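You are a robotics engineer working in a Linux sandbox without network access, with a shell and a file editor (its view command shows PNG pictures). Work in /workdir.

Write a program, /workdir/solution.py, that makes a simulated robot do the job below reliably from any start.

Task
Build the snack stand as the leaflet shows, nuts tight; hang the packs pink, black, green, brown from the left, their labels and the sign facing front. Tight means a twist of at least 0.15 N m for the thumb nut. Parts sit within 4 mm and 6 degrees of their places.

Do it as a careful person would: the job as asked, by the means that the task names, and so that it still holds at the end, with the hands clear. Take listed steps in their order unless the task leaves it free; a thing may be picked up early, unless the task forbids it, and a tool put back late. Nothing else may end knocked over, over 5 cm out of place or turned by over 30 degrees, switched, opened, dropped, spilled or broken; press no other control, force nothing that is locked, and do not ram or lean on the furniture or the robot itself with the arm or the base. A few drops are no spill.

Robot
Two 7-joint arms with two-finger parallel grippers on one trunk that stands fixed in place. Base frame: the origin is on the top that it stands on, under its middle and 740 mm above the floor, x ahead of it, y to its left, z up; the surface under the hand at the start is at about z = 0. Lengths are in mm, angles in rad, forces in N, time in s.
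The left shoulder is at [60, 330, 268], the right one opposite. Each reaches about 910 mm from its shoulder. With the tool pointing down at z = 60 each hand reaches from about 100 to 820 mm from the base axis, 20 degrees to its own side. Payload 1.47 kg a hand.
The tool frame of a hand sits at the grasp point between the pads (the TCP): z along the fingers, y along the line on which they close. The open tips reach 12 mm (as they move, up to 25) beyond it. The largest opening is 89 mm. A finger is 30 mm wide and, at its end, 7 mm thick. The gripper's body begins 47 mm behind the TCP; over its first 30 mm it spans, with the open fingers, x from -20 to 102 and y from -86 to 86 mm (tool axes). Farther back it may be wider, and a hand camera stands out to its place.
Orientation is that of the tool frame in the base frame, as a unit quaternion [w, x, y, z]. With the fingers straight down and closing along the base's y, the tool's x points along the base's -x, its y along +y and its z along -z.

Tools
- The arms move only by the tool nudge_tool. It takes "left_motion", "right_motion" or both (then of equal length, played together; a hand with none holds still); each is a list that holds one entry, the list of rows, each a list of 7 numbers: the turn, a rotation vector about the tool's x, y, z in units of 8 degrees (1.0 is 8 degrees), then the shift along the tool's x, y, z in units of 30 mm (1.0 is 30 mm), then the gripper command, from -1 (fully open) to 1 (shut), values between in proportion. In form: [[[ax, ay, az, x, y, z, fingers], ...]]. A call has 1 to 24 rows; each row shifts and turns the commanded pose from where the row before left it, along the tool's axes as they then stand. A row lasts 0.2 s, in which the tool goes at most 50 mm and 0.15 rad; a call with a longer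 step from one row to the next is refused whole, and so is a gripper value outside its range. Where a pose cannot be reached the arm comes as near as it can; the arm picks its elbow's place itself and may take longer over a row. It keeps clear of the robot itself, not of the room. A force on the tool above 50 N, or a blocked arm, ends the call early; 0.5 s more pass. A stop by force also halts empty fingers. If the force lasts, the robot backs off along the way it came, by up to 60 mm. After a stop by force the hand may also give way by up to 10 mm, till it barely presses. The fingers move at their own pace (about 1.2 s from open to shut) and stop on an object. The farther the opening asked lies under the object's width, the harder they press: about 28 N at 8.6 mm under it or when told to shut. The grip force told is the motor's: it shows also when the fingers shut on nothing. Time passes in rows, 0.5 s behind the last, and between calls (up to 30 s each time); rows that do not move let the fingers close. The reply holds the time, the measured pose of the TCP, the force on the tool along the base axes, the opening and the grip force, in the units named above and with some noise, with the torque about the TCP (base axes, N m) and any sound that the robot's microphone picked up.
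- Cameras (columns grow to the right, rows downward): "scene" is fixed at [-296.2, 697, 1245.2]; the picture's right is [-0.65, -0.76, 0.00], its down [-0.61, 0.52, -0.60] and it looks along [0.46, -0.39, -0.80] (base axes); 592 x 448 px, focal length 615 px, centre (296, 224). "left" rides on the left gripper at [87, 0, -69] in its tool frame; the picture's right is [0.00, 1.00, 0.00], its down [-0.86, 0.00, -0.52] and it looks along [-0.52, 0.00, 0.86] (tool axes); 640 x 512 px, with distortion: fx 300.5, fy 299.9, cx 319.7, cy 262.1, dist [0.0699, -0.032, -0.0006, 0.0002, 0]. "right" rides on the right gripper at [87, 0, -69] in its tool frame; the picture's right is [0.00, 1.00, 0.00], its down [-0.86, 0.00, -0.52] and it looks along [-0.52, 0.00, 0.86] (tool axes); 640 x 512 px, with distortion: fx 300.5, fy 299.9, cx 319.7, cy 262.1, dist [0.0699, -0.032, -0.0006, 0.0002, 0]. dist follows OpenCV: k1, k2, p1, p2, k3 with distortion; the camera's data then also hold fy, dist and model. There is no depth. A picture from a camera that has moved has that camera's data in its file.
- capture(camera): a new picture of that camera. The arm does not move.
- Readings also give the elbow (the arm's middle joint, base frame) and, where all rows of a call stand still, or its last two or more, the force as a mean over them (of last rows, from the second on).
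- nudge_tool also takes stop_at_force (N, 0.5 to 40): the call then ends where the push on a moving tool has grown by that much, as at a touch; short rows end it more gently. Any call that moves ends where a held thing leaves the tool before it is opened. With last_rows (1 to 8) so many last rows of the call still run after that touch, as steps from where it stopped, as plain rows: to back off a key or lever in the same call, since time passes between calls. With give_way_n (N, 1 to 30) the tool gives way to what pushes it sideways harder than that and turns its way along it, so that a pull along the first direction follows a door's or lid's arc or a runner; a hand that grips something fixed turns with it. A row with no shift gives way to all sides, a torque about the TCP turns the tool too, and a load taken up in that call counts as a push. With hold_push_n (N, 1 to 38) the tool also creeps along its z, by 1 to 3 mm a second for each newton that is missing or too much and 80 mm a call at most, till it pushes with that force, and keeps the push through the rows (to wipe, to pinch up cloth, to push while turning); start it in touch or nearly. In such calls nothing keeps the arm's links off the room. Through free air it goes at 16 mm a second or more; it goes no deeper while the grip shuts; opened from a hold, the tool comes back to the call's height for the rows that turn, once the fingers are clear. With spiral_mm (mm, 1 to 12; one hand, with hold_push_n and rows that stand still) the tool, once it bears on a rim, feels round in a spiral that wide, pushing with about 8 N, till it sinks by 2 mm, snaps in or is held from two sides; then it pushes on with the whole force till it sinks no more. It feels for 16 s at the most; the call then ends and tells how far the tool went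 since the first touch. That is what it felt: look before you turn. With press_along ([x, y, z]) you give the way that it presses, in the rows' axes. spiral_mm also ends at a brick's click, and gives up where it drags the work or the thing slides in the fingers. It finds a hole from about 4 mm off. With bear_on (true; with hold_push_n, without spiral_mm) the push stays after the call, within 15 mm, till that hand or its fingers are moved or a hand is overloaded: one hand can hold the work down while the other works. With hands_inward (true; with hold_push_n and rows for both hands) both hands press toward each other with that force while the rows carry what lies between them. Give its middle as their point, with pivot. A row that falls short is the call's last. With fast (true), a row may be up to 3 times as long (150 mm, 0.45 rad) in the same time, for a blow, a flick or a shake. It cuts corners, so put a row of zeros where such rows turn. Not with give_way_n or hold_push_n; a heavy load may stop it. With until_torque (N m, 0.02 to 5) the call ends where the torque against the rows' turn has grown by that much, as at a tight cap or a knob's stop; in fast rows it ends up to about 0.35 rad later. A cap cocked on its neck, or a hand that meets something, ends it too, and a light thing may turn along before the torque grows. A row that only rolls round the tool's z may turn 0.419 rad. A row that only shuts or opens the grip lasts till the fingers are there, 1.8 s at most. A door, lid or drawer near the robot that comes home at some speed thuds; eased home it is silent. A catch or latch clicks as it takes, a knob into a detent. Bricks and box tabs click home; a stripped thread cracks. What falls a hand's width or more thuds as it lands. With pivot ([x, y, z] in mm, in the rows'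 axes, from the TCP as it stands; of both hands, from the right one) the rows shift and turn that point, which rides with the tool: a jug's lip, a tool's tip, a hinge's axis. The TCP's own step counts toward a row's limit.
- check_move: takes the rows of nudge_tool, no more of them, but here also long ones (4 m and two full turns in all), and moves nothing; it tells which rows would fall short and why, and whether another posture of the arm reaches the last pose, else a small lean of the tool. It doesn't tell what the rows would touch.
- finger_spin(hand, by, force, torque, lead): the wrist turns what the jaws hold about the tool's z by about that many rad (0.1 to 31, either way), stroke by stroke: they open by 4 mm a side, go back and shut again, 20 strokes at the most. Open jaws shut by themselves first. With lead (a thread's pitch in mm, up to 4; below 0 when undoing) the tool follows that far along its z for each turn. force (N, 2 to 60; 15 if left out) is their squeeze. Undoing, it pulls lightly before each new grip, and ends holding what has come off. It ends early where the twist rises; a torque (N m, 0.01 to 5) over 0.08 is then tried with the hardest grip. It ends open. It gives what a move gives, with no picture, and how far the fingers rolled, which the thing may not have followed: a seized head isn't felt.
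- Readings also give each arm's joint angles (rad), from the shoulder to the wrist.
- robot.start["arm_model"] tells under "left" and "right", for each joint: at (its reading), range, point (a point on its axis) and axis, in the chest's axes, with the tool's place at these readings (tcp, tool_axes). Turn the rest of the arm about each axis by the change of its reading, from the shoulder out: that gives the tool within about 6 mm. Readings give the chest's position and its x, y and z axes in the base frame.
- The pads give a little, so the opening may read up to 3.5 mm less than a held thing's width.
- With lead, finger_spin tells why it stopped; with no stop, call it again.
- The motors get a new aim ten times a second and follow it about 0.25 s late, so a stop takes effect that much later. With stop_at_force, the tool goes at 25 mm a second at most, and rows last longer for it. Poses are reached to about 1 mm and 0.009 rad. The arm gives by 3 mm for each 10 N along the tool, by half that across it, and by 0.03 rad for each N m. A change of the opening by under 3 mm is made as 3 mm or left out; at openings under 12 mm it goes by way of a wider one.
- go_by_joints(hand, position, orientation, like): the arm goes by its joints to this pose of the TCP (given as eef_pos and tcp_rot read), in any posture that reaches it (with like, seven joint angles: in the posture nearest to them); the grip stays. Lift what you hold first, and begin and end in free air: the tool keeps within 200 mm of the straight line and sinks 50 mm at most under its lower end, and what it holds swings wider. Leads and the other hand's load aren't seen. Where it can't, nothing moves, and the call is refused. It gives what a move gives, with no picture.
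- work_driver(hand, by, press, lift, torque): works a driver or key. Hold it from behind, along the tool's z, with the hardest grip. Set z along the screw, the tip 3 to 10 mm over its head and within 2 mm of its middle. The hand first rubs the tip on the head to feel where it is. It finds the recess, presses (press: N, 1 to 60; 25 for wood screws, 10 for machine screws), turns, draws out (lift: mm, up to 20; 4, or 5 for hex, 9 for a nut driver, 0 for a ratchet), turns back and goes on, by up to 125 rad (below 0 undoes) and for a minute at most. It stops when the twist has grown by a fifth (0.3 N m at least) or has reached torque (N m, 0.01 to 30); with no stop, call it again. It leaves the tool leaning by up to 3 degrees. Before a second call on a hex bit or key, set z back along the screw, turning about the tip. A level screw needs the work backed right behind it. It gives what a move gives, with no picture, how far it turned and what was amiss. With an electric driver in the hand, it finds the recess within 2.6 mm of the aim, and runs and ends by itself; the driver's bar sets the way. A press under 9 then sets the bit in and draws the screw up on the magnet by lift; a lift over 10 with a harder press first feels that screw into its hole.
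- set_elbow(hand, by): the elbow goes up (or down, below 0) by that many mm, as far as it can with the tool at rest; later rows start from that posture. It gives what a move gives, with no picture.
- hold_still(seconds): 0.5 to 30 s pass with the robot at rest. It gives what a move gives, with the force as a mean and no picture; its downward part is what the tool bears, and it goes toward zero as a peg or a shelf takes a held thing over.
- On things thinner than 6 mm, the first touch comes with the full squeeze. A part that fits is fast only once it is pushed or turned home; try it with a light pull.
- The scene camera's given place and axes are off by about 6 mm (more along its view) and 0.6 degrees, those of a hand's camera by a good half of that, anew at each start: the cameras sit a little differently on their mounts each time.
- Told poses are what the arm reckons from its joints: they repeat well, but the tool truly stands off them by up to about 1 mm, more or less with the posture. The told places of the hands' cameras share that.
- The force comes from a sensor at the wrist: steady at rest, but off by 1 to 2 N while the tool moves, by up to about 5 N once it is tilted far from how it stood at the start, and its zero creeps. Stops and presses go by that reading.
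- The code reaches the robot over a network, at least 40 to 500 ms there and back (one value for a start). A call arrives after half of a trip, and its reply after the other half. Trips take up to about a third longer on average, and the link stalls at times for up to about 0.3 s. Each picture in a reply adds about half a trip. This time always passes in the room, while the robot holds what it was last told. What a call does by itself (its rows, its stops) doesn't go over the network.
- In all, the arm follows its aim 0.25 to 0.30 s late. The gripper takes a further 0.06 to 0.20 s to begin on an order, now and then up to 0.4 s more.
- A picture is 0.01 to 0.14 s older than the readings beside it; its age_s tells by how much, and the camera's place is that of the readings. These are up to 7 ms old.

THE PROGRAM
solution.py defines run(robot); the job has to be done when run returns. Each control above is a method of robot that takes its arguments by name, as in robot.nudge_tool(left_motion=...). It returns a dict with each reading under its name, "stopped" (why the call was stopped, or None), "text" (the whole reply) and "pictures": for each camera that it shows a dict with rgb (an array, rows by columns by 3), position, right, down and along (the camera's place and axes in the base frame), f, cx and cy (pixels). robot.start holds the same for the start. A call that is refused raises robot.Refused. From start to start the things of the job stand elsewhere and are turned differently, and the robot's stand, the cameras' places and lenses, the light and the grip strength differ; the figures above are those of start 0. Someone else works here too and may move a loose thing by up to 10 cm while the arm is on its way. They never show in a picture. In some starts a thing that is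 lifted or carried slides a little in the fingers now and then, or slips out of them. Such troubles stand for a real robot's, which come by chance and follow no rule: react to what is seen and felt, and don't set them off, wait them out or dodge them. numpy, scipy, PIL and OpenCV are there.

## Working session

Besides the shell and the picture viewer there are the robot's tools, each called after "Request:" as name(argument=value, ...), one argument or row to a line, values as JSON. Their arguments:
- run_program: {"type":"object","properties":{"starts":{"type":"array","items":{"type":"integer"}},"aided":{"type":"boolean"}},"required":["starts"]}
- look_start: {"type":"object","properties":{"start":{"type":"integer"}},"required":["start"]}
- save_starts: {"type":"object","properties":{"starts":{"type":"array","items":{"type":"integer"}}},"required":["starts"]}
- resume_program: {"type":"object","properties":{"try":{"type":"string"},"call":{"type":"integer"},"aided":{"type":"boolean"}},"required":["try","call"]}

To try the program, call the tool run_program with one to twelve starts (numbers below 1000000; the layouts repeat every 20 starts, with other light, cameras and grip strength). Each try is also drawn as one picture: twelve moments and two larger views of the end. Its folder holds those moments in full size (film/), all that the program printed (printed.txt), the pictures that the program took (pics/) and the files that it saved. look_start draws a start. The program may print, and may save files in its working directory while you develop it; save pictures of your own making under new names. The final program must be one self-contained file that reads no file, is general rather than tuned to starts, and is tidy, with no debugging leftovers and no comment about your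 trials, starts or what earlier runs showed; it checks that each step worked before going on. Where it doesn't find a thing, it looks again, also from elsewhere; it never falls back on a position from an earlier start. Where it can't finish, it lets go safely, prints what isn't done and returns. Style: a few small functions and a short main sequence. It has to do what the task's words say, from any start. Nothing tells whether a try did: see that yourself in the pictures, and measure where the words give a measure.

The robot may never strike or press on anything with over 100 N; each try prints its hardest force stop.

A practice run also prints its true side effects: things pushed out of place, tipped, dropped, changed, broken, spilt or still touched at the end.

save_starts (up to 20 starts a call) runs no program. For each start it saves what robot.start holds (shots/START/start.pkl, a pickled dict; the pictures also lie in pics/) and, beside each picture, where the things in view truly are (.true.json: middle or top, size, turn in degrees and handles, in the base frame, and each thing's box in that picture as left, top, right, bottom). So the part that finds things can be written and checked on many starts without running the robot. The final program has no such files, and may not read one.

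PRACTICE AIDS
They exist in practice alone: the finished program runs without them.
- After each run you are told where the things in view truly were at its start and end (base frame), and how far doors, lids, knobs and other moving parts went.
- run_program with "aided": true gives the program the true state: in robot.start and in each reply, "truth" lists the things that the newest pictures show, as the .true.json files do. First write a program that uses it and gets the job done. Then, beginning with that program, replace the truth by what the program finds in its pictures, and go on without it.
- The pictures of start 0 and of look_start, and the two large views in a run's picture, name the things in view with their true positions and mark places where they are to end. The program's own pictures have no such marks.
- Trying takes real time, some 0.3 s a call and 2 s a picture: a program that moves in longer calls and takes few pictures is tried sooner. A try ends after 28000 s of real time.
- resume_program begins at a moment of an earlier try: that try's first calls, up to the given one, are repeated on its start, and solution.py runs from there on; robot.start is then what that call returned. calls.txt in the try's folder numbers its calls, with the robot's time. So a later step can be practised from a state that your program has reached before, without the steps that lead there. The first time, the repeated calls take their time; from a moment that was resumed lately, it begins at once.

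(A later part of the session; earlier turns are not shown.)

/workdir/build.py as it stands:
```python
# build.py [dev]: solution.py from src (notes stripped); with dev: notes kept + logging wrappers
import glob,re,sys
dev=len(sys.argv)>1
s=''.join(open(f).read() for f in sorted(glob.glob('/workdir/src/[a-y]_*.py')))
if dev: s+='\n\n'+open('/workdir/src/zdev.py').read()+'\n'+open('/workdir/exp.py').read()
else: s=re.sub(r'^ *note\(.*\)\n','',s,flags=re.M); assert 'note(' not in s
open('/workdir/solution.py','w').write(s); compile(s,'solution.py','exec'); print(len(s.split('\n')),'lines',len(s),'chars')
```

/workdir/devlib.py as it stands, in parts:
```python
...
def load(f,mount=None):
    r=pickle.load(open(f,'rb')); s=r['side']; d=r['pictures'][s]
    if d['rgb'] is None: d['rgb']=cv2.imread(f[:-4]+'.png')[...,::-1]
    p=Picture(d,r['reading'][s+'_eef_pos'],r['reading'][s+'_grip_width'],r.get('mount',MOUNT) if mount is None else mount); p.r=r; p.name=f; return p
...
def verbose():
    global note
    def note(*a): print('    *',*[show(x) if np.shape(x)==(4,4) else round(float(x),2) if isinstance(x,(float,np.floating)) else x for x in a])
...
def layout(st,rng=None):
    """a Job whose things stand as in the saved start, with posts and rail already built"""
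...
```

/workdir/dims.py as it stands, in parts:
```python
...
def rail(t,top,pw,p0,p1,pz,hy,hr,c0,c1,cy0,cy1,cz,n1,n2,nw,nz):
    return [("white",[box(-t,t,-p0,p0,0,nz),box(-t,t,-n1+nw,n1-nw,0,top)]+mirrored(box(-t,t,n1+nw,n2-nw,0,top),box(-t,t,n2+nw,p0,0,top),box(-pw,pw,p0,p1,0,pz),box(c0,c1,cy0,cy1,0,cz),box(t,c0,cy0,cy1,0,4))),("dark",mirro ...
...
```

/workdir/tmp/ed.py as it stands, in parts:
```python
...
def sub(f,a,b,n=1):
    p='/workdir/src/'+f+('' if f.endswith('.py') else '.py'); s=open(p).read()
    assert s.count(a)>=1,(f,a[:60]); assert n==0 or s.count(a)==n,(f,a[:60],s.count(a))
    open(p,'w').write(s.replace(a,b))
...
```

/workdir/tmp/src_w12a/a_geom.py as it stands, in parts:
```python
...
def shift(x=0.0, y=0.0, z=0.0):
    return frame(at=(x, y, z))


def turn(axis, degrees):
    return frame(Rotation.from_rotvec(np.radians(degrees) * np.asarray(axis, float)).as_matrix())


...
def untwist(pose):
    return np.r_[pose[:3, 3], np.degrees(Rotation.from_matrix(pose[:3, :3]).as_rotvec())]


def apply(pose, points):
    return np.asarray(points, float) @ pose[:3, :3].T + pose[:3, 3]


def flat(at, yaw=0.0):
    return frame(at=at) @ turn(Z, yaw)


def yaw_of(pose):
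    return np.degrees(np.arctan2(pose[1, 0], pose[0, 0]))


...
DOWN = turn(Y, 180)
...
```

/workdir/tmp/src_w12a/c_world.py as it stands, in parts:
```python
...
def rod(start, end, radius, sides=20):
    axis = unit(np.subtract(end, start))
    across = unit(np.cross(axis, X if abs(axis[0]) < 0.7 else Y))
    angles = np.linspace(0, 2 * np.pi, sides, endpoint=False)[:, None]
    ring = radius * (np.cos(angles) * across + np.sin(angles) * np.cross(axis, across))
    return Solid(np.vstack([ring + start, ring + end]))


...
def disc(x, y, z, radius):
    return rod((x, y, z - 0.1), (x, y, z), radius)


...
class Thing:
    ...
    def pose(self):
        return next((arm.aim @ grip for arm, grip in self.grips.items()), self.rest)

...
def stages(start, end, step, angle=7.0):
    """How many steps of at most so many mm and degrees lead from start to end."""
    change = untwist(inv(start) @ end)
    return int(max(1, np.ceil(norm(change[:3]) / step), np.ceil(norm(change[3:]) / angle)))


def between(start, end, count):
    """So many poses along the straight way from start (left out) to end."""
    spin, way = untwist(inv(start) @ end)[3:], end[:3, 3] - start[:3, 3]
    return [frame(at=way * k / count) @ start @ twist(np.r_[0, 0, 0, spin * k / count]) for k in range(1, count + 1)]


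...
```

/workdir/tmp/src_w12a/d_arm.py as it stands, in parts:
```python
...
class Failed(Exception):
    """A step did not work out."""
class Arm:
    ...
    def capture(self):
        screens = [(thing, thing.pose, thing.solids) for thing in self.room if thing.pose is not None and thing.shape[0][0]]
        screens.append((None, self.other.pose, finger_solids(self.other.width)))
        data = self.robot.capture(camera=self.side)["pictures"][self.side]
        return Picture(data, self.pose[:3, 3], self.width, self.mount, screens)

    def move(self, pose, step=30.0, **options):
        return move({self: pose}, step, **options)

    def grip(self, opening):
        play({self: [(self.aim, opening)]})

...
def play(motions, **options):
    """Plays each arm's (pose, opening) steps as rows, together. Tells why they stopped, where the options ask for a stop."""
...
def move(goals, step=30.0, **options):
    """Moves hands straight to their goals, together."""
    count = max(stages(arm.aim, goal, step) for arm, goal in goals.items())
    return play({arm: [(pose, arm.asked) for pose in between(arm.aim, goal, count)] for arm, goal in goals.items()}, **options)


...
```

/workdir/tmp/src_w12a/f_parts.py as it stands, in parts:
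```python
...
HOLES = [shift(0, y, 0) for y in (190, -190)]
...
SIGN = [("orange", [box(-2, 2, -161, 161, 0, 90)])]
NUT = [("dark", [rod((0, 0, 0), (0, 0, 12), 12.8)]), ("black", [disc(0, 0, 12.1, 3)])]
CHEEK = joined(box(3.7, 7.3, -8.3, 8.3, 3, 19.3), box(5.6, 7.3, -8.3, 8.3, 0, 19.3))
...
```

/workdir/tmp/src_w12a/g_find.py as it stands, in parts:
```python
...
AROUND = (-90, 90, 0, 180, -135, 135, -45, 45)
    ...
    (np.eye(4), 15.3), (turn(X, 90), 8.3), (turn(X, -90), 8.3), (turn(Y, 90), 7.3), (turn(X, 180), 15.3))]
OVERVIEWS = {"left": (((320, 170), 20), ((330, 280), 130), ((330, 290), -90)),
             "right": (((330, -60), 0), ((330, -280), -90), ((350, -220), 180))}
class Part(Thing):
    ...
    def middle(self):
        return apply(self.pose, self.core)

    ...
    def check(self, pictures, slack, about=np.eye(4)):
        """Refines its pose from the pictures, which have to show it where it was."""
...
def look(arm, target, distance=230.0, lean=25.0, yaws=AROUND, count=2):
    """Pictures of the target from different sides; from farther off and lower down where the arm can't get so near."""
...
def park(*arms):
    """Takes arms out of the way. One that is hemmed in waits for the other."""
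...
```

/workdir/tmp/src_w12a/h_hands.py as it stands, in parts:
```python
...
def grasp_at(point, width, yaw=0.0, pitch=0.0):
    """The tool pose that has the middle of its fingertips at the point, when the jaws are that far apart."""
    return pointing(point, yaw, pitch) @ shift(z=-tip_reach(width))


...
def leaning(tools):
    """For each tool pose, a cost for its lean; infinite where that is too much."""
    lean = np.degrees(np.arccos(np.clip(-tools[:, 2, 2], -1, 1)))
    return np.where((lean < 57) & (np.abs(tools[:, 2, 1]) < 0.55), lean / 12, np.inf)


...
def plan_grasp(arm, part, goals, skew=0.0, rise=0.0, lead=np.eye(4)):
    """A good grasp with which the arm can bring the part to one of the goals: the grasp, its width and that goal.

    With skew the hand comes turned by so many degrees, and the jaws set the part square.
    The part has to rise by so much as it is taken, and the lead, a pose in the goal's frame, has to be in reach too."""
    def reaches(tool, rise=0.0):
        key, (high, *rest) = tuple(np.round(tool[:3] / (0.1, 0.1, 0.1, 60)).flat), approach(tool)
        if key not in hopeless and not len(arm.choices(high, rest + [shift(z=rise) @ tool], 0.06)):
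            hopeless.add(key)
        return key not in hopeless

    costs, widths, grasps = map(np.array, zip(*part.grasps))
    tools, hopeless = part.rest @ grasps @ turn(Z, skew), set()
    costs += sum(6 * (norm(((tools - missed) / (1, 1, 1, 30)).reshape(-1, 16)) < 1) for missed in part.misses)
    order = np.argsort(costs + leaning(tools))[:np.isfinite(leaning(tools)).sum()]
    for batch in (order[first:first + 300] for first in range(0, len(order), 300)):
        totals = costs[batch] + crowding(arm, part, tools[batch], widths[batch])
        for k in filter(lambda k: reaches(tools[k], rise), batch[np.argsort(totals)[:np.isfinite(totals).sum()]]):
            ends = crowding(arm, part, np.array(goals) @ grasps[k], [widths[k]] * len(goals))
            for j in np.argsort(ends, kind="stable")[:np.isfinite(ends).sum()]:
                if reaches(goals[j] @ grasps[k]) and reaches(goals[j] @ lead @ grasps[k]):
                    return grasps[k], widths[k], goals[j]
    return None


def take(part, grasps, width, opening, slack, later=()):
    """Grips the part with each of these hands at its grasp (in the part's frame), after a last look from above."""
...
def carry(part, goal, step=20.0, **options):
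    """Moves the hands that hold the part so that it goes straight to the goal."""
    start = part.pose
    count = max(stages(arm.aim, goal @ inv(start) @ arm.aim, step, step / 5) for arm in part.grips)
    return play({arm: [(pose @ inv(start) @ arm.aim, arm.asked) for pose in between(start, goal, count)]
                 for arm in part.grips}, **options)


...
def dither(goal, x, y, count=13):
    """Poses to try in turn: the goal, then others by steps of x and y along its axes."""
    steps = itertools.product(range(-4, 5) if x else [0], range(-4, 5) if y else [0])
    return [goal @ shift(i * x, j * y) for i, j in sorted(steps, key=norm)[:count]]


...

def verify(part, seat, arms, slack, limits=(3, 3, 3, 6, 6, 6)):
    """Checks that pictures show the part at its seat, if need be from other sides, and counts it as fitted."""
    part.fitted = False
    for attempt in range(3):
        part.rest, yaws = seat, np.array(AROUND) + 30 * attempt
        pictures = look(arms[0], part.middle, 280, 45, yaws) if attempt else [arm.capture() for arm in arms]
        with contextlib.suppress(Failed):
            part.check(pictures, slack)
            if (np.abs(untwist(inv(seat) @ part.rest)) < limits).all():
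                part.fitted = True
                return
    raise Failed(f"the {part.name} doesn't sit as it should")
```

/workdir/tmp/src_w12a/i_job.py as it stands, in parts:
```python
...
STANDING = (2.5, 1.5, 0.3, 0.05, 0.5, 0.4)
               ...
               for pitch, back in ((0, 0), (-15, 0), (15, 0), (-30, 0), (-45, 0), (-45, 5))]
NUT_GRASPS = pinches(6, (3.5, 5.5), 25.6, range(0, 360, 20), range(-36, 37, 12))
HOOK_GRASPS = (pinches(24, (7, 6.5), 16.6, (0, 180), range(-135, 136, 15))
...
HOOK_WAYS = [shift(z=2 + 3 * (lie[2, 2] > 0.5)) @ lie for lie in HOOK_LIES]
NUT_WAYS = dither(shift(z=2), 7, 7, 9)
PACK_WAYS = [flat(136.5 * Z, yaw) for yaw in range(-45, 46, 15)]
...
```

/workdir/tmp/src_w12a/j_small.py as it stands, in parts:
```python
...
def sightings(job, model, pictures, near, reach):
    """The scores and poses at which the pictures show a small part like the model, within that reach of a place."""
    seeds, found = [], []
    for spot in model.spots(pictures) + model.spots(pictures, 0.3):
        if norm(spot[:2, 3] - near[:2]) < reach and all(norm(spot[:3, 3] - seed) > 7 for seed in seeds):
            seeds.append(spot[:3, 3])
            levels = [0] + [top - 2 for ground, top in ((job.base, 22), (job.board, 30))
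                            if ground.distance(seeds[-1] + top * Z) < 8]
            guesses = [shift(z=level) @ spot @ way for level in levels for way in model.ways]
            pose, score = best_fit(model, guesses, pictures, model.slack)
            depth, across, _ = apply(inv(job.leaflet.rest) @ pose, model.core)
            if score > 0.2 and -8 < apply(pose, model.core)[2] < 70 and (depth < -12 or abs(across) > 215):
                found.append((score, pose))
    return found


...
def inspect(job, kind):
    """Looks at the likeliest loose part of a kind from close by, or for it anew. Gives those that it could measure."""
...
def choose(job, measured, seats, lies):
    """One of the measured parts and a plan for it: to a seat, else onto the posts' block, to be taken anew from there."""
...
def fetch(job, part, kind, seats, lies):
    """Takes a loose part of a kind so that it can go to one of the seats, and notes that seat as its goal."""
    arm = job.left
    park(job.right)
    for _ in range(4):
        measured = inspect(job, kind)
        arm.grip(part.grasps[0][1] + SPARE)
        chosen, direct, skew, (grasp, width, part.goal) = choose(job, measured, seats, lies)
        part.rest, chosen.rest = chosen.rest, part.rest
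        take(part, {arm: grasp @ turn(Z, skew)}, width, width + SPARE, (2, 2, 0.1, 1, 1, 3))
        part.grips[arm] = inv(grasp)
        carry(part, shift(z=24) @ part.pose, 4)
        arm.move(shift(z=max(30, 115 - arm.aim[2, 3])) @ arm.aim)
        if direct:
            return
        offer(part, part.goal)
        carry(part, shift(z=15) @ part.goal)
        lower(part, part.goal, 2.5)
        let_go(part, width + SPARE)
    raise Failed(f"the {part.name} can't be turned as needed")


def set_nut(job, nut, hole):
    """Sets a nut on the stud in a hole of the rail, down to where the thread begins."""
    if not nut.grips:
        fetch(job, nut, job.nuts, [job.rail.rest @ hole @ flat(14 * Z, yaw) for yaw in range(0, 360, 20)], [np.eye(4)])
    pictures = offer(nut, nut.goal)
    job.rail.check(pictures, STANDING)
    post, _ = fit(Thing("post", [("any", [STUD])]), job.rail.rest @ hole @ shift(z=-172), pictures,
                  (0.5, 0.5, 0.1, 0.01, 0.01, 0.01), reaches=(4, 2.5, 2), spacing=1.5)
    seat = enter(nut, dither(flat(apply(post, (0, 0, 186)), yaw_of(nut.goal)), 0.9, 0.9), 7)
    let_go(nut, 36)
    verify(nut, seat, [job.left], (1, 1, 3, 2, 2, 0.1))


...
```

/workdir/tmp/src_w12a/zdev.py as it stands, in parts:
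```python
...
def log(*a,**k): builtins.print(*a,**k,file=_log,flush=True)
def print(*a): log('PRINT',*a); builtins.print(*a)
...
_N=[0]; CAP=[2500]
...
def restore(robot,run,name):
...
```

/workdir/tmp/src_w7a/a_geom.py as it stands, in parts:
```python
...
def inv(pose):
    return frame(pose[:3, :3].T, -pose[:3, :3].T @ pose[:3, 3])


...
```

View /workdir/tmp/a.png

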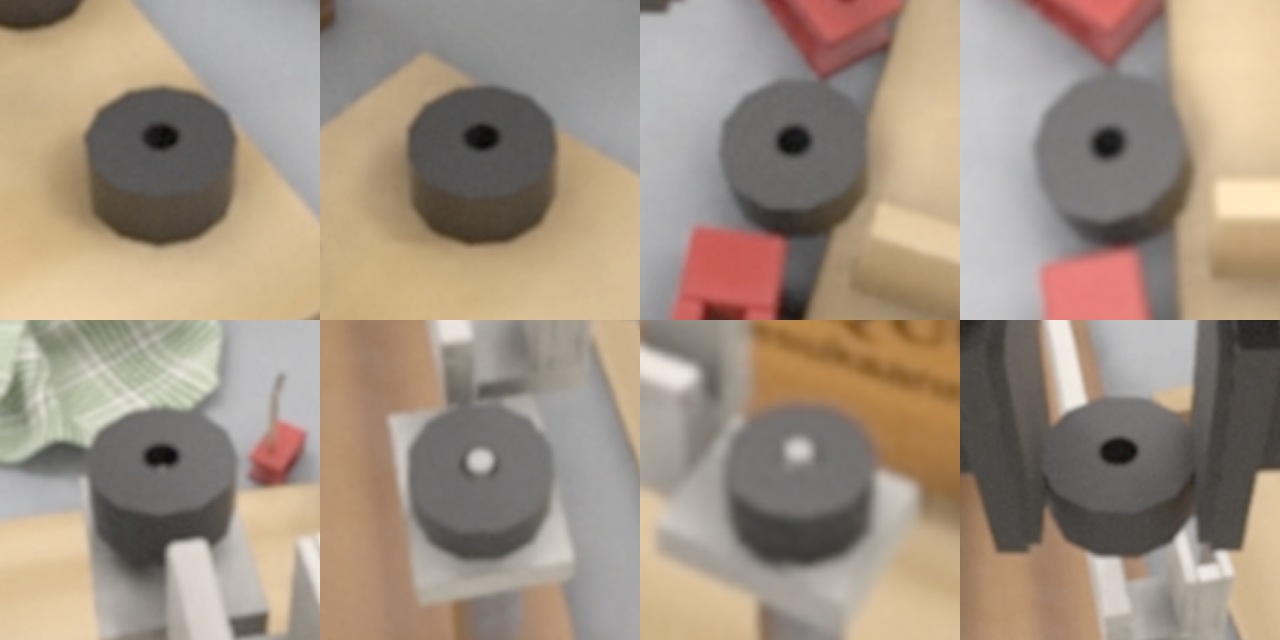

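```bash
cd /workdir; ls runs/038_start245 | grep -v "^[0-9]"; ls runs/038_start245/film | head -20; sed -n 186,196p runs/038_start245/calls.txt | cut -c1-200; python - <<'EOF'
import json
for t in json.load(open('/workdir/shots/5/pics/000_scene.true.json'))['things']:
    if 'nut' in t['name']: print(t)
EOF
cp exp.py tmp/exp_plain.py
cat > exp.py <<'EOF'
def run(robot):
    job=restore(robot,'038_start245','s4'); _N[0]=191
    for a in job.arms: a.aim=a.pose; a.asked=a.width
    try:
        p=job.left.capture(); builtins.print([t for t in p.truth if 'nut' in t['name']])
        nut=job.nuts[1]; nut.rest=flat((255,-167.8,185.2)); nut.fitted=True
        job.rail.check([p],STANDING)
        arm=job.right; plate=job.rail.rest@HOLES[1]@shift(z=8); park(job.left)
        grasp=grasp_at(np.r_[nut.rest[:2,3],plate[2,3]+5],26,yaw_of(plate)+90)
        take(nut,{arm:inv(nut.rest)@grasp},25.6,36,(2,2,.3,.1,.1,.1),[turn(Z,23),turn(Z,-23)])
        nut.grips={}; start=arm.aim
        def tool(angle,press=0.): return shift(z=-press)@start@turn(Z,angle)
        stroke=[(tool(-23),0),(tool(-23,4),0),(tool(0,4),0),(tool(23,4),0),(tool(23),0),(tool(23),33),(tool(0),33),(tool(-23),33)]
        arm.grip(33); arm.move(tool(-23))
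        for _ in range(4):
            s=play({arm:3*stroke},until_torque=.12); builtins.print(s)
            if s: break
        arm.grip(33); arm.move(tool(0)); arm.grip(0); arm.narrowest=-np.inf
        builtins.print('lift',arm.move(shift(z=20)@arm.aim,2,stop_at_force=4),arm.pose[:3,3]-start[:3,3],arm.force)
        p=arm.capture(); builtins.print([t for t in p.truth if 'nut' in t['name']])
    except Exception as e:
        log(traceback.format_exc()); builtins.print('CRASH',repr(e)[:200])
EOF
python build.py dev
```

```text
calls.txt
film
film.png
log.txt
pics
printed.txt
solution.py
state_s0.pkl
state_s1.pkl
state_s2.pkl
state_s3.pkl
state_s4.pkl
00_0s.png
01_35s.png
02_100s.png
03_153s.png
04_213s.png
05_297s.png
06_444s.png
07_654s.png
08_993s.png
09_1176s.png
10_1412s.png
11_1668s.png
186 430.4 s capture
187 431.9 s nudge_tool
188 437.4 s nudge_tool
189 438.7 s nudge_tool
190 440.5 s nudge_tool
191 440.6 s capture
192 444.3 s go_by_joints
193 444.5 s capture
194 447.5 s go_by_joints
195 449.0 s go_by_joints
196 451.1 s go_by_joints
{'name': 'thumb nut', 'centre': [185.0, 357.0, 10.0], 'size': [26.0, 26.0, 12.0], 'yaw': -90.0, 'tilt': 0, 'foot_top_z': [4.0, 16.0], 'box': [349, 357, 365, 374]}
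{'name': 'thumb nut', 'centre': [185.0, 293.0, 10.0], 'size': [26.0, 26.0, 12.0], 'yaw': -90.0, 'tilt': 0, 'foot_top_z': [4.0, 16.0], 'box': [361, 330, 376, 346]}
1781 lines 91379 chars
```

Request:
resume_program(
  try="038_start245",
  call=191,
  aided=true,
)

```text
start 245: the program ran to its end; ended at 503 s after 20 calls; force stops 0; side effects: show nut1 is still touched; picture: runs/039_start245/film.png
truly, at the start (base frame, mm): stand base middle [228.0, 23.0, 18.0], turned -88.0 degrees; post middle [412.0, 357.0, 101.0], turned -90.0 degrees; post middle [412.0, 293.0, 101.0], turned -90.0 degrees; notched rail middle [362.0, -35.0, 29.0], turned -85.0 degrees; stand sign middle [419.0, -30.0, 50.0], turned -85.0 degrees; hook middle [256.0, 380.0, 9.0], turned 112.0 degrees; pink wafer hang pack middle [335.0, -338.0, 77.0], turned -85.0 degrees; hook middle [250.0, 293.0, 27.0], turned -90.0 degrees; spiral biscuit hang pack middle [211.0, -348.0, 77.0], turned -85.0 degrees; hook middle [325.0, 408.0, 30.0], turned -39.0 degrees; green wafer hang pack middle [397.0, -332.0, 77.0], turned -85.0 degrees; hook middle [325.0, 293.0, 26.0], turned -90.0 degrees; chocolate wafer hang pack middle [274.0, -343.0, 77.0], turned -85.0 degrees; thumb nut middle [185.0, 357.0, 10.0], turned -90.0 degrees; thumb nut middle [185.0, 293.0, 10.0], turned -90.0 degrees; rail rest middle [383.0, -33.0, 13.0], turned -85.0 degrees
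truly, at the end (base frame, mm): stand base middle [228.0, 23.0, 18.0], turned -88.0 degrees; post middle [244.0, 213.0, 103.0], turned -90.0 degrees; post middle [255.0, -167.0, 103.0], turned -84.0 degrees; notched rail middle [256.0, 24.0, 193.0], turned -89.0 degrees; stand sign middle [419.0, -30.0, 50.0], turned -85.0 degrees; hook middle [256.0, 380.0, 9.0], turned 112.0 degrees; pink wafer hang pack middle [335.0, -338.0, 77.0], turned -85.0 degrees; hook middle [250.0, 293.0, 27.0], turned -90.0 degrees; hook middle [325.0, 408.0, 30.0], turned -39.0 degrees; green wafer hang pack middle [397.0, -332.0, 77.0], turned -85.0 degrees; hook middle [325.0, 293.0, 27.0], turned -90.0 degrees; chocolate wafer hang pack middle [274.0, -343.0, 77.0], turned -85.0 degrees; thumb nut middle [244.0, 213.0, 198.0], turned 110.0 degrees; thumb nut middle [255.0, -167.0, 212.0], turned 68.0 degrees; pouch tray middle [304.0, -340.0, 9.0], turned -85.0 degrees; rail rest middle [383.0, -33.0, 13.0], turned -85.0 degrees
[{'name': 'thumb nut', 'centre': [244.0, 213.0, 198.0], 'size': [26.0, 26.0, 12.0], 'yaw': 110.0, 'tilt': 0, 'foot_top_z': [192.0, 204.0]}, {'name': 'thumb nut', 'centre': [255.0, -168.0, 192.0], 'size': [26.0, 26.0, 12.0], 'yaw': -113.0, 'tilt': 180, 'foot_top_z': [186.0, 198.0]}]
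None
None
None
None
lift None [ 0.228  0.168 19.867] [ 0.2 -0.6 -0.3]
[{'name': 'thumb nut', 'centre': [244.0, 213.0, 198.0], 'size': [26.0, 26.0, 12.0], 'yaw': 110.0, 'tilt': 0, 'foot_top_z': [192.0, 204.0]}, {'name': 'thumb nut', 'centre': [255.0, -167.0, 213.0], 'size': [26.0, 26.0, 12.0], 'yaw': 68.0, 'tilt': 180, 'foot_top_z': [207.0, 219.0]}]
```

```bash
cd /workdir
cp tmp/exp_plain.py exp.py; for r in runs/03[2-8]_start*; do grep -B3 -E "PRINT.*(slipped|left the tool)" $r/log.txt | awk -v r=${r#runs/} '/PRINT/{ if(!d || NR-d>3) {print r, $0; print "      ", p2; print "      ", p1}; d=NR} {p2=p1; p1=substr($0,1,80)}' | cut -c1-100; done
```

```text
033_start161 PRINT rail: it slipped from the left hand
         #82 l nudge9 t209.2 p[ 365.7 -150.6   87.8] y91.9 z[ 0.001 -0.001] w6.1/24 F[-
         #83 l nudge9 t211.2 p[ 365.9 -149.3  191.5] y91.9 z[0.003 0.   ] w0.0/20 F[0. 
033_start162 PRINT pink pack: it slipped from the right hand
         #366 r nudge1 t930.0 p[ 350.5 -522.1  152.5] y91.6 z[-0.004 -0.004] w2.1/24 F[
         #367 r nudge17 t931.6 p[ 350.1 -522.   211.5] y91.6 z[-0.004 -0.004] w0.0/20 F
033_start166 PRINT post: it slipped from the left hand
         #61 l nudge1 t142.7 p[419.3 272.8 170.9] y-10.2 z[-0.002  0.   ] w15.9/28 F[0.
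         #62 l nudge9 t145.0 p[418.8 272.5 231.6] y-10.2 z[-0.002  0.   ] w0.0/23 F[0. 
033_start167 PRINT green pack: it slipped from the right hand
         #391 r nudge1 t973.0 p[ 393.7 -380.7  152.5] y85.4 z[ 0.004 -0.007] w2.0/24 F[
         #392 r nudge17 t974.6 p[ 393.5 -380.5  203.5] y85.4 z[ 0.004 -0.007] w0.0/23 F
033_start169 PRINT hook: stopped (left hand): the held thing left the tool; the commanded pose is no
         #239 l nudge2 t681.7 p[270.3 377.3 114.3] y28.5 z[-0.002  0.001] w14.8/28 F[0.
         #240 l go_by t685.6 p[329.7 304.3 242.6] y157.4 z[0.    0.002] w0.0/20 F[-0.1 
033_start171 PRINT hook: it slipped from the left hand
         #326 l nudge6 t904.2 p[396.1 390.1  55.2] y-88.0 z[ 0.018 -0.685] w16.8/28 F[ 
         #327 l nudge3 t905.9 p[395.9 390.3 115.6] y-88.0 z[ 0.018 -0.685] w0.0/17 F[0.
034_start181 PRINT black pack: it slipped from the right hand
         #436 r nudge1 t1072.2 p[ 179.7 -400.6  153.5] y80.6 z[0.021 0.078] w2.0/24 F[0
         #437 r nudge17 t1073.8 p[ 180.1 -400.1  200.3] y80.4 z[0.024 0.077] w0.0/22 F[
034_start184 PRINT thumb nut: stopped (left hand): the held thing left the tool; the commanded pose 
         #148 l go_by t341.2 p[417.6  77.4 334.4] y-135.8 z[0.235 0.174] w25.8/28 F[-0.
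         #149 l go_by t343.0 p[ 382.3 -114.8  350.6] y-121.3 z[0.103 0.097] w0.0/22 F[-
034_start184 PRINT green pack: it slipped from the right hand
         #633 r nudge1 t1576.8 p[ 439.3 -412.   152.9] y90.5 z[-0.014  0.003] w1.9/24 F
         #634 r nudge17 t1578.4 p[ 438.3 -411.9  195.6] y90.5 z[-0.011 -0.   ] w0.0/23 
034_start185 PRINT post: it slipped from the left hand
         #62 l nudge1 t145.2 p[410.9 293.4 171.5] y-0.0 z[0.004 0.002] w15.9/28 F[0. 0.
         #63 l nudge9 t147.1 p[411.2 293.4 216.7] y-0.0 z[0.004 0.002] w5.5/27 F[-0.4  
036_start209 PRINT post: it slipped from the left hand
         #58 l nudge1 t154.3 p[435.1 274.2 171.4] y-5.8 z[0. 0.] w15.9/28 F[-0.2 -0.4  
         #59 l nudge9 t156.3 p[434.1 274.1 215.5] y-5.8 z[0. 0.] w5.7/26 F[-0.7 -0.5 -0
036_start214 PRINT green pack: it slipped from the right hand
         #554 r nudge1 t1480.1 p[ 362.1 -458.5  152.5] y75.9 z[-0.001  0.002] w1.9/24 F
         #555 r nudge17 t1481.9 p[ 361.4 -458.3  204.4] y75.9 z[-0.001  0.002] w0.0/23 
037_start203 PRINT pink pack: it slipped from the right hand
         #377 r nudge1 t1045.4 p[ 347.1 -395.   155.5] y102.5 z[ 0.004 -0.001] w2.1/24 
         #378 r nudge17 t1047.1 p[ 347.  -395.1  204.5] y102.5 z[0.003 0.   ] w0.0/23 F
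037_start225 PRINT black pack: it slipped from the right hand
         #476 r nudge1 t1176.3 p[ 213.9 -377.6  151.6] y-84.7 z[0.002 0.168] w1.9/20 F[
         #477 r nudge17 t1177.9 p[ 214.3 -377.9  205.4] y-84.7 z[0.004 0.167] w0.0/19 F
037_start234 PRINT hook: it slipped from the left hand
         #364 l nudge6 t984.8 p[347.6 243.3  73.7] y-89.5 z[-0.001  0.001] w14.8/22 F[ 
         #365 l nudge2 t986.0 p[347.5 243.6 114.5] y-89.4 z[-0.003 -0.   ] w11.2/2 F[ 0
038_start224 PRINT green pack: it slipped from the right hand
         #464 r nudge1 t1152.8 p[ 438.7 -410.7  152.4] y90.4 z[-0.     0.003] w2.1/24 F
         #465 r nudge17 t1154.3 p[ 438.6 -410.5  199.1] y90.4 z[0.003 0.   ] w0.0/23 F[
038_start227 PRINT hook: stopped (left hand): the held thing left the tool; the commanded pose is no
         #263 l go_by t711.1 p[293.1  26.9 458.4] y-3.9 z[-0.004 -0.004] w17.2/28 F[-0.
         #264 l go_by t712.4 p[300.1  18.7 380.1] y-3.8 z[-0.008  0.   ] w0.0/22 F[ 0.7
038_start227 PRINT pink pack: it slipped from the right hand
         #405 r nudge1 t1048.8 p[ 331.7 -375.4  153. ] y85.2 z[0.01  0.001] w1.9/24 F[ 
         #406 r nudge17 t1050.3 p[ 331.4 -375.7  206. ] y85.2 z[0.013 0.001] w0.0/23 F[
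038_start233 PRINT thumb nut: stopped (left hand): the held thing left the tool; the commanded pose 
         #112 l nudge2 t252.6 p[191.  275.7 116.1] y-140.2 z[-0.311 -0.25 ] w25.3/27 F[
         #113 l go_by t254.6 p[217.1 321.5 148.4] y-153.3 z[-0.358 -0.171] w0.0/23 F[-1
038_start245 PRINT thumb nut: stopped (left hand): the held thing left the tool; the commanded pose 
         #138 l nudge2 t294.5 p[188.4 296.2 116.2] y-139.5 z[-0.304 -0.256] w25.7/28 F[
         #139 l go_by t297.1 p[366.2 310.1 327.9] y169.7 z[-0.054  0.285] w0.0/22 F[0. grep: runs/035_start14/log.txt: No such file or directory
```

```bash
cd /workdir; cat > tmp/e1.py <<'EOF'
from ed import *
sub('f_parts','''NUT = [("dark", [rod((0, 0, 0), (0, 0, 12), 12.8)]), ("black", [disc(0, 0, 12.1, 3)])]''',
 '''NUT = [("dark", [rod((0, 0, 0), (0, 0, 12), 12.8)]), ("black", [disc(0, 0, 12.1, 3), disc(0, 0, -0.1, 3)])]
OVERTURNED = shift(z=12) @ turn(X, 180)''')
sub('g_find','''OVERVIEWS = {''','''ON_RIM = shift(z=12.8) @ turn(Y, 90) @ shift(z=-6)
NUT_LIES = [np.eye(4)] + [turn(Z, yaw) @ ON_RIM @ turn(Z, spin) for yaw in (90, 60, 120) for spin in range(0, 360, 20)]
OVERVIEWS = {''')
sub('i_job','range(0, 360, 20), range(-36, 37, 12))','range(0, 360, 20), (*range(-36, 37, 12), -45, 45, -135, 135))')
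sub('i_job','NUT_WAYS = dither(shift(z=2), 7, 7, 9)','NUT_WAYS = dither(shift(z=2), 7, 7, 9) + [flat(2 * Z, yaw) @ ON_RIM for yaw in range(0, 180, 30)]')
sub('h_hands','''    order = np.argsort(costs + leaning(tools))[:np.isfinite(leaning(tools)).sum()]
''','''    costs[np.isinf([leaning(tools)] + [np.min([leaning(goal @ grasps) for goal in goals], 0)]).any(0)] = np.inf
    order = np.argsort(costs + leaning(tools))[:np.isfinite(costs).sum()]
''')
sub('h_hands','''    start = part.pose
    count = max(stages(arm.aim, goal @''','''    start, part.fitted = part.pose, False
    count = max(stages(arm.aim, goal @''')
between('h_hands','def verify',None,'''def verify(part, seat, arms, slack, limits=(3, 3, 3, 6, 6, 6)):
    """Checks that pictures show the part at its seat, if need be from other sides. Seen near it, it counts as fitted."""
    for attempt in range(3):
        part.rest, part.fitted, yaws = seat, False, np.array(AROUND) + 30 * attempt
        pictures = look(arms[0], part.middle, 280, 45, yaws) if attempt else [arm.capture() for arm in arms]
        with contextlib.suppress(Failed):
            part.check(pictures, slack)
            part.fitted = True
            if (np.abs(untwist(inv(seat) @ part.rest)) < limits).all():
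                return
    raise Failed(f"the {part.name} doesn't sit as it should")
''')
sub('j_small','''            depth, across, _ =''','''            if model in job.nuts and pose[1, 2] < -0.6:  # its faces look alike: on its rim, the left one counts as its top
                pose = pose @ OVERTURNED
            depth, across, _ =''')
sub('j_small','''    """Takes a loose part of a kind so that it can go to one of the seats, and notes that seat as its goal."""''',
'''    """Takes a part that sits amiss, or a loose one of its kind, so that it can go to one of the seats: then its goal."""''')
sub('j_small','measured = inspect(job, kind)','measured = [part] if part.fitted else inspect(job, kind)')
sub('j_small','''    """Sets a nut on the stud in a hole of the rail, down to where the thread begins."""
    if not nut.grips:
        fetch(job, nut, job.nuts, [job.rail.rest @ hole @ flat(14 * Z, yaw) for yaw in range(0, 360, 20)], [np.eye(4)])
''','''    """Sets a nut on the stud in a hole of the rail, down to where the thread begins. One that sinks past it is upside down."""
    if nut.fitted and nut.middle[2] < job.rail.rest[2, 3] + 17:
        nut.rest = flat(nut.middle - 6 * Z) @ OVERTURNED
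    if not nut.grips:
        fetch(job, nut, job.nuts, [job.rail.rest @ hole @ flat(14 * Z, yaw) for yaw in range(0, 360, 20)], NUT_LIES)
''')
EOF
PYTHONPATH=tmp python tmp/e1.py; sed -n 1,110p src/c_world.py; cat > tmp/c11.py <<'EOF'
from devlib import *
import devlib as D
verbose()
print(len(NUT_GRASPS))
for st in range(int(sys.argv[1]),20,2):
    job=layout(st); job.clutter.rest=shift(z=58)
    for p in job.posts+[job.rail]: p.fitted=True
    for k,hole in enumerate(HOLES):
        nut=job.nuts[k]; old=nut.rest; seats=[job.rail.rest@hole@flat(14*Z,yaw) for yaw in range(0,360,20)]
        nut.rest=flat(apply(job.rail.rest@hole,(0,0,8)))@OVERTURNED; out=[]; t=time.time()
        D.note=lambda *a: out.append((a[1],a[2],a[4][:3,2].round(2).tolist(),a[5][:3,2].round(2).tolist()))
        try:
            for _ in range(4):
                part,direct,skew,(g,w,goal)=choose(job,[nut],seats,NUT_LIES); nut.rest=goal
                if direct: break
        except Failed as e: out.append(str(e))
        print(st,k,round(time.time()-t),out,flush=True); nut.rest=seats[0]
EOF
(./py tmp/c11.py 0 > tmp/c1a.txt & ./py tmp/c11.py 1 > tmp/c1b.txt; wait); sort -n tmp/c1a.txt tmp/c1b.txt | cut -c1-220
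```

```text
# ---------------------------------------------------------------- solids and clearance

class Solid:
    """A convex body: its corners, the planes of its faces and its edges."""

    def __init__(self, corners):
        self.corners = np.array(corners, float)
        hull = ConvexHull(self.corners)
        planes, face = np.unique(hull.equations.round(4), axis=0, return_inverse=True)
        pairs = [(i, j) for i, others in enumerate(hull.neighbors) for j in others if face[i] < face[j]]
        self.normals, self.offsets = planes[:, :3], planes[:, 3]
        self.edges = self.corners[[np.intersect1d(*hull.simplices[[i, j]]) for i, j in pairs]]
        self.edge_faces, self.middle = face[np.array(pairs)], self.corners.mean(0)
        self.radius = norm(self.corners - self.middle).max()

    def entry(self, eye, points):
        """How far along the way from the eye to each point the ray enters the body (1: at the point; inf: never)."""
        height, rate = self.normals @ eye + self.offsets, (points - eye) @ self.normals.T
        crossing = -height / np.where(np.abs(rate) < 1e-9, 1e-9, rate)
        enter, leave = np.where(rate < 0, crossing, 0).max(1), np.where(rate >= 0, crossing, np.inf).min(1)
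        return np.where(enter < leave, enter, np.inf)

    def outline(self, eye, spacing):
        """Points about so far apart on the body's outline as the eye sees it, and the outward direction at each."""
        front = (self.normals @ eye + self.offsets > 0)[self.edge_faces]
        edges = self.edges[front[:, 0] != front[:, 1]]
        way = edges[:, 1] - edges[:, 0]
        ends = np.r_[0, np.cumsum(norm(np.cross(way, unit(edges.mean(1) - eye))))]
        count = max(10, int(ends[-1] / spacing))
        index, part = np.divmod(np.interp((np.arange(count) + 0.5) * ends[-1] / count, ends, np.arange(len(ends))), 1)
        index = index.astype(int)
        points = edges[index, 0] + way[index] * part[:, None]
        outward = unit(np.cross(way[index], points - eye))
        return points, outward * np.sign(((points - self.middle) * outward).sum(1, keepdims=True))


def box(x0, x1, y0, y1, z0, z1):
    return Solid(list(itertools.product((x0, x1), (y0, y1), (z0, z1))))


def rod(start, end, radius, sides=20):
    axis = unit(np.subtract(end, start))
    across = unit(np.cross(axis, X if abs(axis[0]) < 0.7 else Y))
    angles = np.linspace(0, 2 * np.pi, sides, endpoint=False)[:, None]
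    ring = radius * (np.cos(angles) * across + np.sin(angles) * np.cross(axis, across))
    return Solid(np.vstack([ring + start, ring + end]))


def lid(solid):
    """The top of a box."""
    low, high = solid.corners.min(0), solid.corners.max(0)
    return box(low[0], high[0], low[1], high[1], high[2], high[2] + 0.1)


def disc(x, y, z, radius):
    return rod((x, y, z - 0.1), (x, y, z), radius)


def joined(*solids):
    return Solid(np.vstack([solid.corners for solid in solids]))


def mirrored(*solids, flip=(1, -1, 1)):
    return [*solids] + [Solid(solid.corners * flip) for solid in solids]


def finger_solids(opening):
    """The fingers, their links and the gripper's body, in the tool frame."""
    gap, tip = opening / 2, tip_reach(opening)
    root = box(-15, 15, gap + 3, gap + 20, tip - 52, tip - 39)
    return [box(-38, 38, -60, 60, -150, -66)] + mirrored(
        box(-16, 16, gap, gap + 7, tip - 39, tip), box(-11, 11, gap + 7, gap + 13.5, tip - 50, tip - 13),
        joined(root, box(-15, 15, gap + 12, gap + 34, tip - 69, tip - 55)), joined(root, box(-15, 15, 12, 44, -90, -70)))


def hand_balls(opening):
    """The gripper and its camera as balls (x, y, z, radius) in the tool frame."""
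    gap, tip = opening / 2, tip_reach(opening)
    swing = np.arcsin((gap - 8.9) / 55)
    side = [(x, gap + y, tip - z, 1.0) for x in (-15, -7.5, 0, 7.5, 15) for y in (1, 6) for z in (1, 7, 14, 24, 37)]
    side += [(x, gap + 9.5, tip - z, 4.0) for x in (-7, 7) for z in (16, 26, 36)]
    side += [(x, gap + y, tip - z, 9.0) for x in (-8, 8) for y, z in ((12, 46), (19, 54), (26, 62))]
    side += [(0, 35 + length * np.sin(swing + lead), length * np.cos(swing + lead) - 92, 7.0)
             for length, lead in ((51, 0.2), (51, 0.42), (39, 0.42))]
    side += [(x, y, -59, 13.0) for x in (-9, 21) for y in (14, 40)]
    side += [(5, 25, -85, 30.0), (2, 18, -120, 38.0), (93, 4, -80, 21.0), (-44, 10, -92, 17.0), (-44, 10, -110, 17.0)]
    middle = [(0, 0, -150, 46.0), (68, 0, -100, 12.0), (50, 0, -115, 12.0)]
    return np.array(side + [(x, -y, z, r) for x, y, z, r in side] + middle)


def placed(pose, balls):
    return np.c_[apply(pose, balls[:, :3]), balls[:, 3]]


def solids_of(shape):
    return [solid for _, solids in shape for solid in solids]


class Thing:
    """Something in the room: its shape (paints with their solids) and where it rests, or else how hands hold it."""

    def __init__(self, name, shape, pose=None):
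        self.name, self.shape, self.rest, self.grips, self.fitted = name, shape, pose, {}, False
        self.solids = solids_of(shape)
        self.bounds = np.array([(solid.corners.min(0), solid.corners.max(0)) for solid in self.solids])

    @property
    def pose(self):
0 0 1 [('lying', 0, [-0.12, -0.7, -0.71], [0.04, 0.71, -0.71]), ('seat', 0, [-0.04, -0.71, -0.71], [-0.44, -0.56, -0.71])]
0 1 9 ['there is no room to grasp a thumb nut']
1 0 1 [('lying', 0, [-0.12, -0.7, -0.71], [0.31, 0.64, -0.71]), ('seat', 0, [-0.31, -0.64, -0.71], [-0.33, -0.62, -0.71])]
1 1 10 ['there is no room to grasp a thumb nut']
2 0 2 [('lying', 0, [0.12, -0.7, -0.71], [0.0, 0.71, -0.71]), ('seat', 0, [0.0, -0.71, -0.71], [0.37, -0.6, -0.71])]
2 1 10 ['there is no room to grasp a thumb nut']
3 0 2 [('lying', 0, [0.12, -0.7, -0.71], [-0.09, 0.7, -0.71]), ('seat', 0, [0.09, -0.7, -0.71], [-0.33, -0.62, -0.71])]
3 1 12 [('lying', -14, [0.66, 0.24, -0.71], [-0.09, 0.7, -0.71]), ('seat', 0, [0.09, -0.7, -0.71], [0.66, 0.26, -0.71])]
4 0 1 [('lying', 0, [-0.12, -0.7, -0.71], [0.04, 0.71, -0.71]), ('seat', 0, [-0.04, -0.71, -0.71], [0.28, -0.65, -0.71])]
4 1 11 ['there is no room to grasp a thumb nut']
5 0 1 [('lying', 0, [-0.12, -0.7, -0.71], [0.0, 0.71, -0.71]), ('seat', 0, [-0.0, -0.71, -0.71], [-0.33, -0.62, -0.71])]
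5 1 1 [('lying', 0, [0.54, 0.45, -0.71], [0.0, 0.71, -0.71]), ('seat', 0, [-0.0, -0.71, -0.71], [0.53, 0.47, -0.71])]
6 0 1 [('lying', 0, [-0.12, -0.7, -0.71], [0.12, 0.7, -0.71]), ('seat', 0, [-0.12, -0.7, -0.71], [-0.28, -0.65, -0.71])]
6 1 8 [('lying', -7, [0.54, 0.45, -0.71], [0.12, 0.7, -0.71]), ('seat', 0, [-0.14, -0.8, -0.59], [-0.23, -0.54, -0.81])]
7 0 1 [('lying', 0, [-0.12, -0.7, -0.71], [0.0, 0.71, -0.71]), ('seat', 0, [-0.0, -0.71, -0.71], [-0.4, -0.59, -0.71])]
7 1 12 [('lying', -14, [-0.35, -0.61, -0.71], [0.0, 0.71, -0.71]), ('seat', 0, [0.0, -0.81, -0.59], [-0.33, -0.49, -0.81])]
8 0 2 [('lying', 0, [-0.12, -0.7, -0.71], [-0.05, 0.71, -0.71]), ('seat', 0, [0.05, -0.71, -0.71], [-0.37, -0.6, -0.71])]
8 1 10 ['there is no room to grasp a thumb nut']
9 0 1 [('lying', 0, [-0.12, -0.7, -0.71], [-0.29, 0.65, -0.71]), ('seat', 0, [0.29, -0.65, -0.71], [-0.36, -0.61, -0.71])]
9 1 9 ['there is no room to grasp a thumb nut']
10 0 1 [('lying', 0, [-0.12, -0.7, -0.71], [-0.01, 0.71, -0.71]), ('seat', 0, [0.01, -0.71, -0.71], [-0.4, -0.59, -0.71])]
10 1 11 [('lying', -14, [-0.35, -0.61, -0.71], [-0.01, 0.71, -0.71]), ('seat', 0, [0.01, -0.81, -0.59], [-0.33, -0.49, -0.81])]
11 0 1 [('lying', 0, [-0.12, -0.7, -0.71], [-0.05, 0.71, -0.71]), ('seat', 0, [0.05, -0.71, -0.71], [-0.36, -0.61, -0.71])]
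11 1 10 ['there is no room to grasp a thumb nut']
12 0 2 [('lying', 0, [-0.12, -0.7, -0.71], [0.02, 0.71, -0.71]), ('seat', 0, [-0.02, -0.71, -0.71], [0.35, -0.61, -0.71])]
12 1 1 [('lying', 0, [0.54, 0.45, -0.71], [0.02, 0.71, -0.71]), ('seat', 0, [-0.02, -0.71, -0.71], [0.54, 0.45, -0.71])]
13 0 1 [('lying', 0, [-0.12, -0.7, -0.71], [0.0, 0.71, -0.71]), ('seat', 0, [-0.0, -0.71, -0.71], [-0.39, -0.59, -0.71])]
13 1 11 [('lying', -14, [-0.35, -0.61, -0.71], [0.0, 0.71, -0.71]), ('seat', 0, [0.0, -0.81, -0.59], [0.32, 0.49, -0.81])]
14 0 7 ['there is no room to grasp a thumb nut']
14 1 2 [('lying', 0, [-0.12, -0.7, -0.71], [0.35, 0.61, -0.71]), ('seat', 0, [-0.35, -0.61, -0.71], [-0.32, -0.63, -0.71])]
15 0 2 [('lying', 0, [-0.12, -0.7, -0.71], [0.0, 0.71, -0.71]), ('seat', 0, [-0.0, -0.71, -0.71], [-0.36, -0.61, -0.71])]
15 1 1 [('lying', 0, [0.54, 0.45, -0.71], [0.0, 0.71, -0.71]), ('seat', 0, [0.0, -0.71, -0.71], [0.55, 0.44, -0.71])]
16 0 2 [('lying', 0, [-0.12, -0.7, -0.71], [-0.35, 0.61, -0.71]), ('seat', 0, [0.35, -0.61, -0.71], [0.34, -0.62, -0.71])]
16 1 10 ['there is no room to grasp a thumb nut']
17 0 1 [('lying', 0, [-0.12, -0.7, -0.71], [0.01, 0.71, -0.71]), ('seat', 0, [-0.01, -0.71, -0.71], [-0.39, -0.59, -0.71])]
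17 1 12 [('lying', -14, [-0.35, -0.61, -0.71], [0.01, 0.71, -0.71]), ('seat', 0, [-0.01, -0.81, -0.59], [-0.32, -0.49, -0.81])]
18 0 1 [('lying', 0, [-0.35, -0.61, -0.71], [0.02, 0.71, -0.71]), ('seat', 0, [-0.02, -0.71, -0.71], [-0.3, -0.64, -0.71])]
18 1 11 ['there is no room to grasp a thumb nut']
19 0 2 [('lying', 0, [-0.12, -0.7, -0.71], [0.35, 0.61, -0.71]), ('seat', 0, [-0.35, -0.61, -0.71], [0.34, -0.62, -0.71])]
19 1 1 [('lying', 0, [0.54, 0.45, -0.71], [0.0, 0.71, -0.71]), ('seat', 0, [0.0, -0.71, -0.71], [0.36, 0.61, -0.71])]
14364
14364
```

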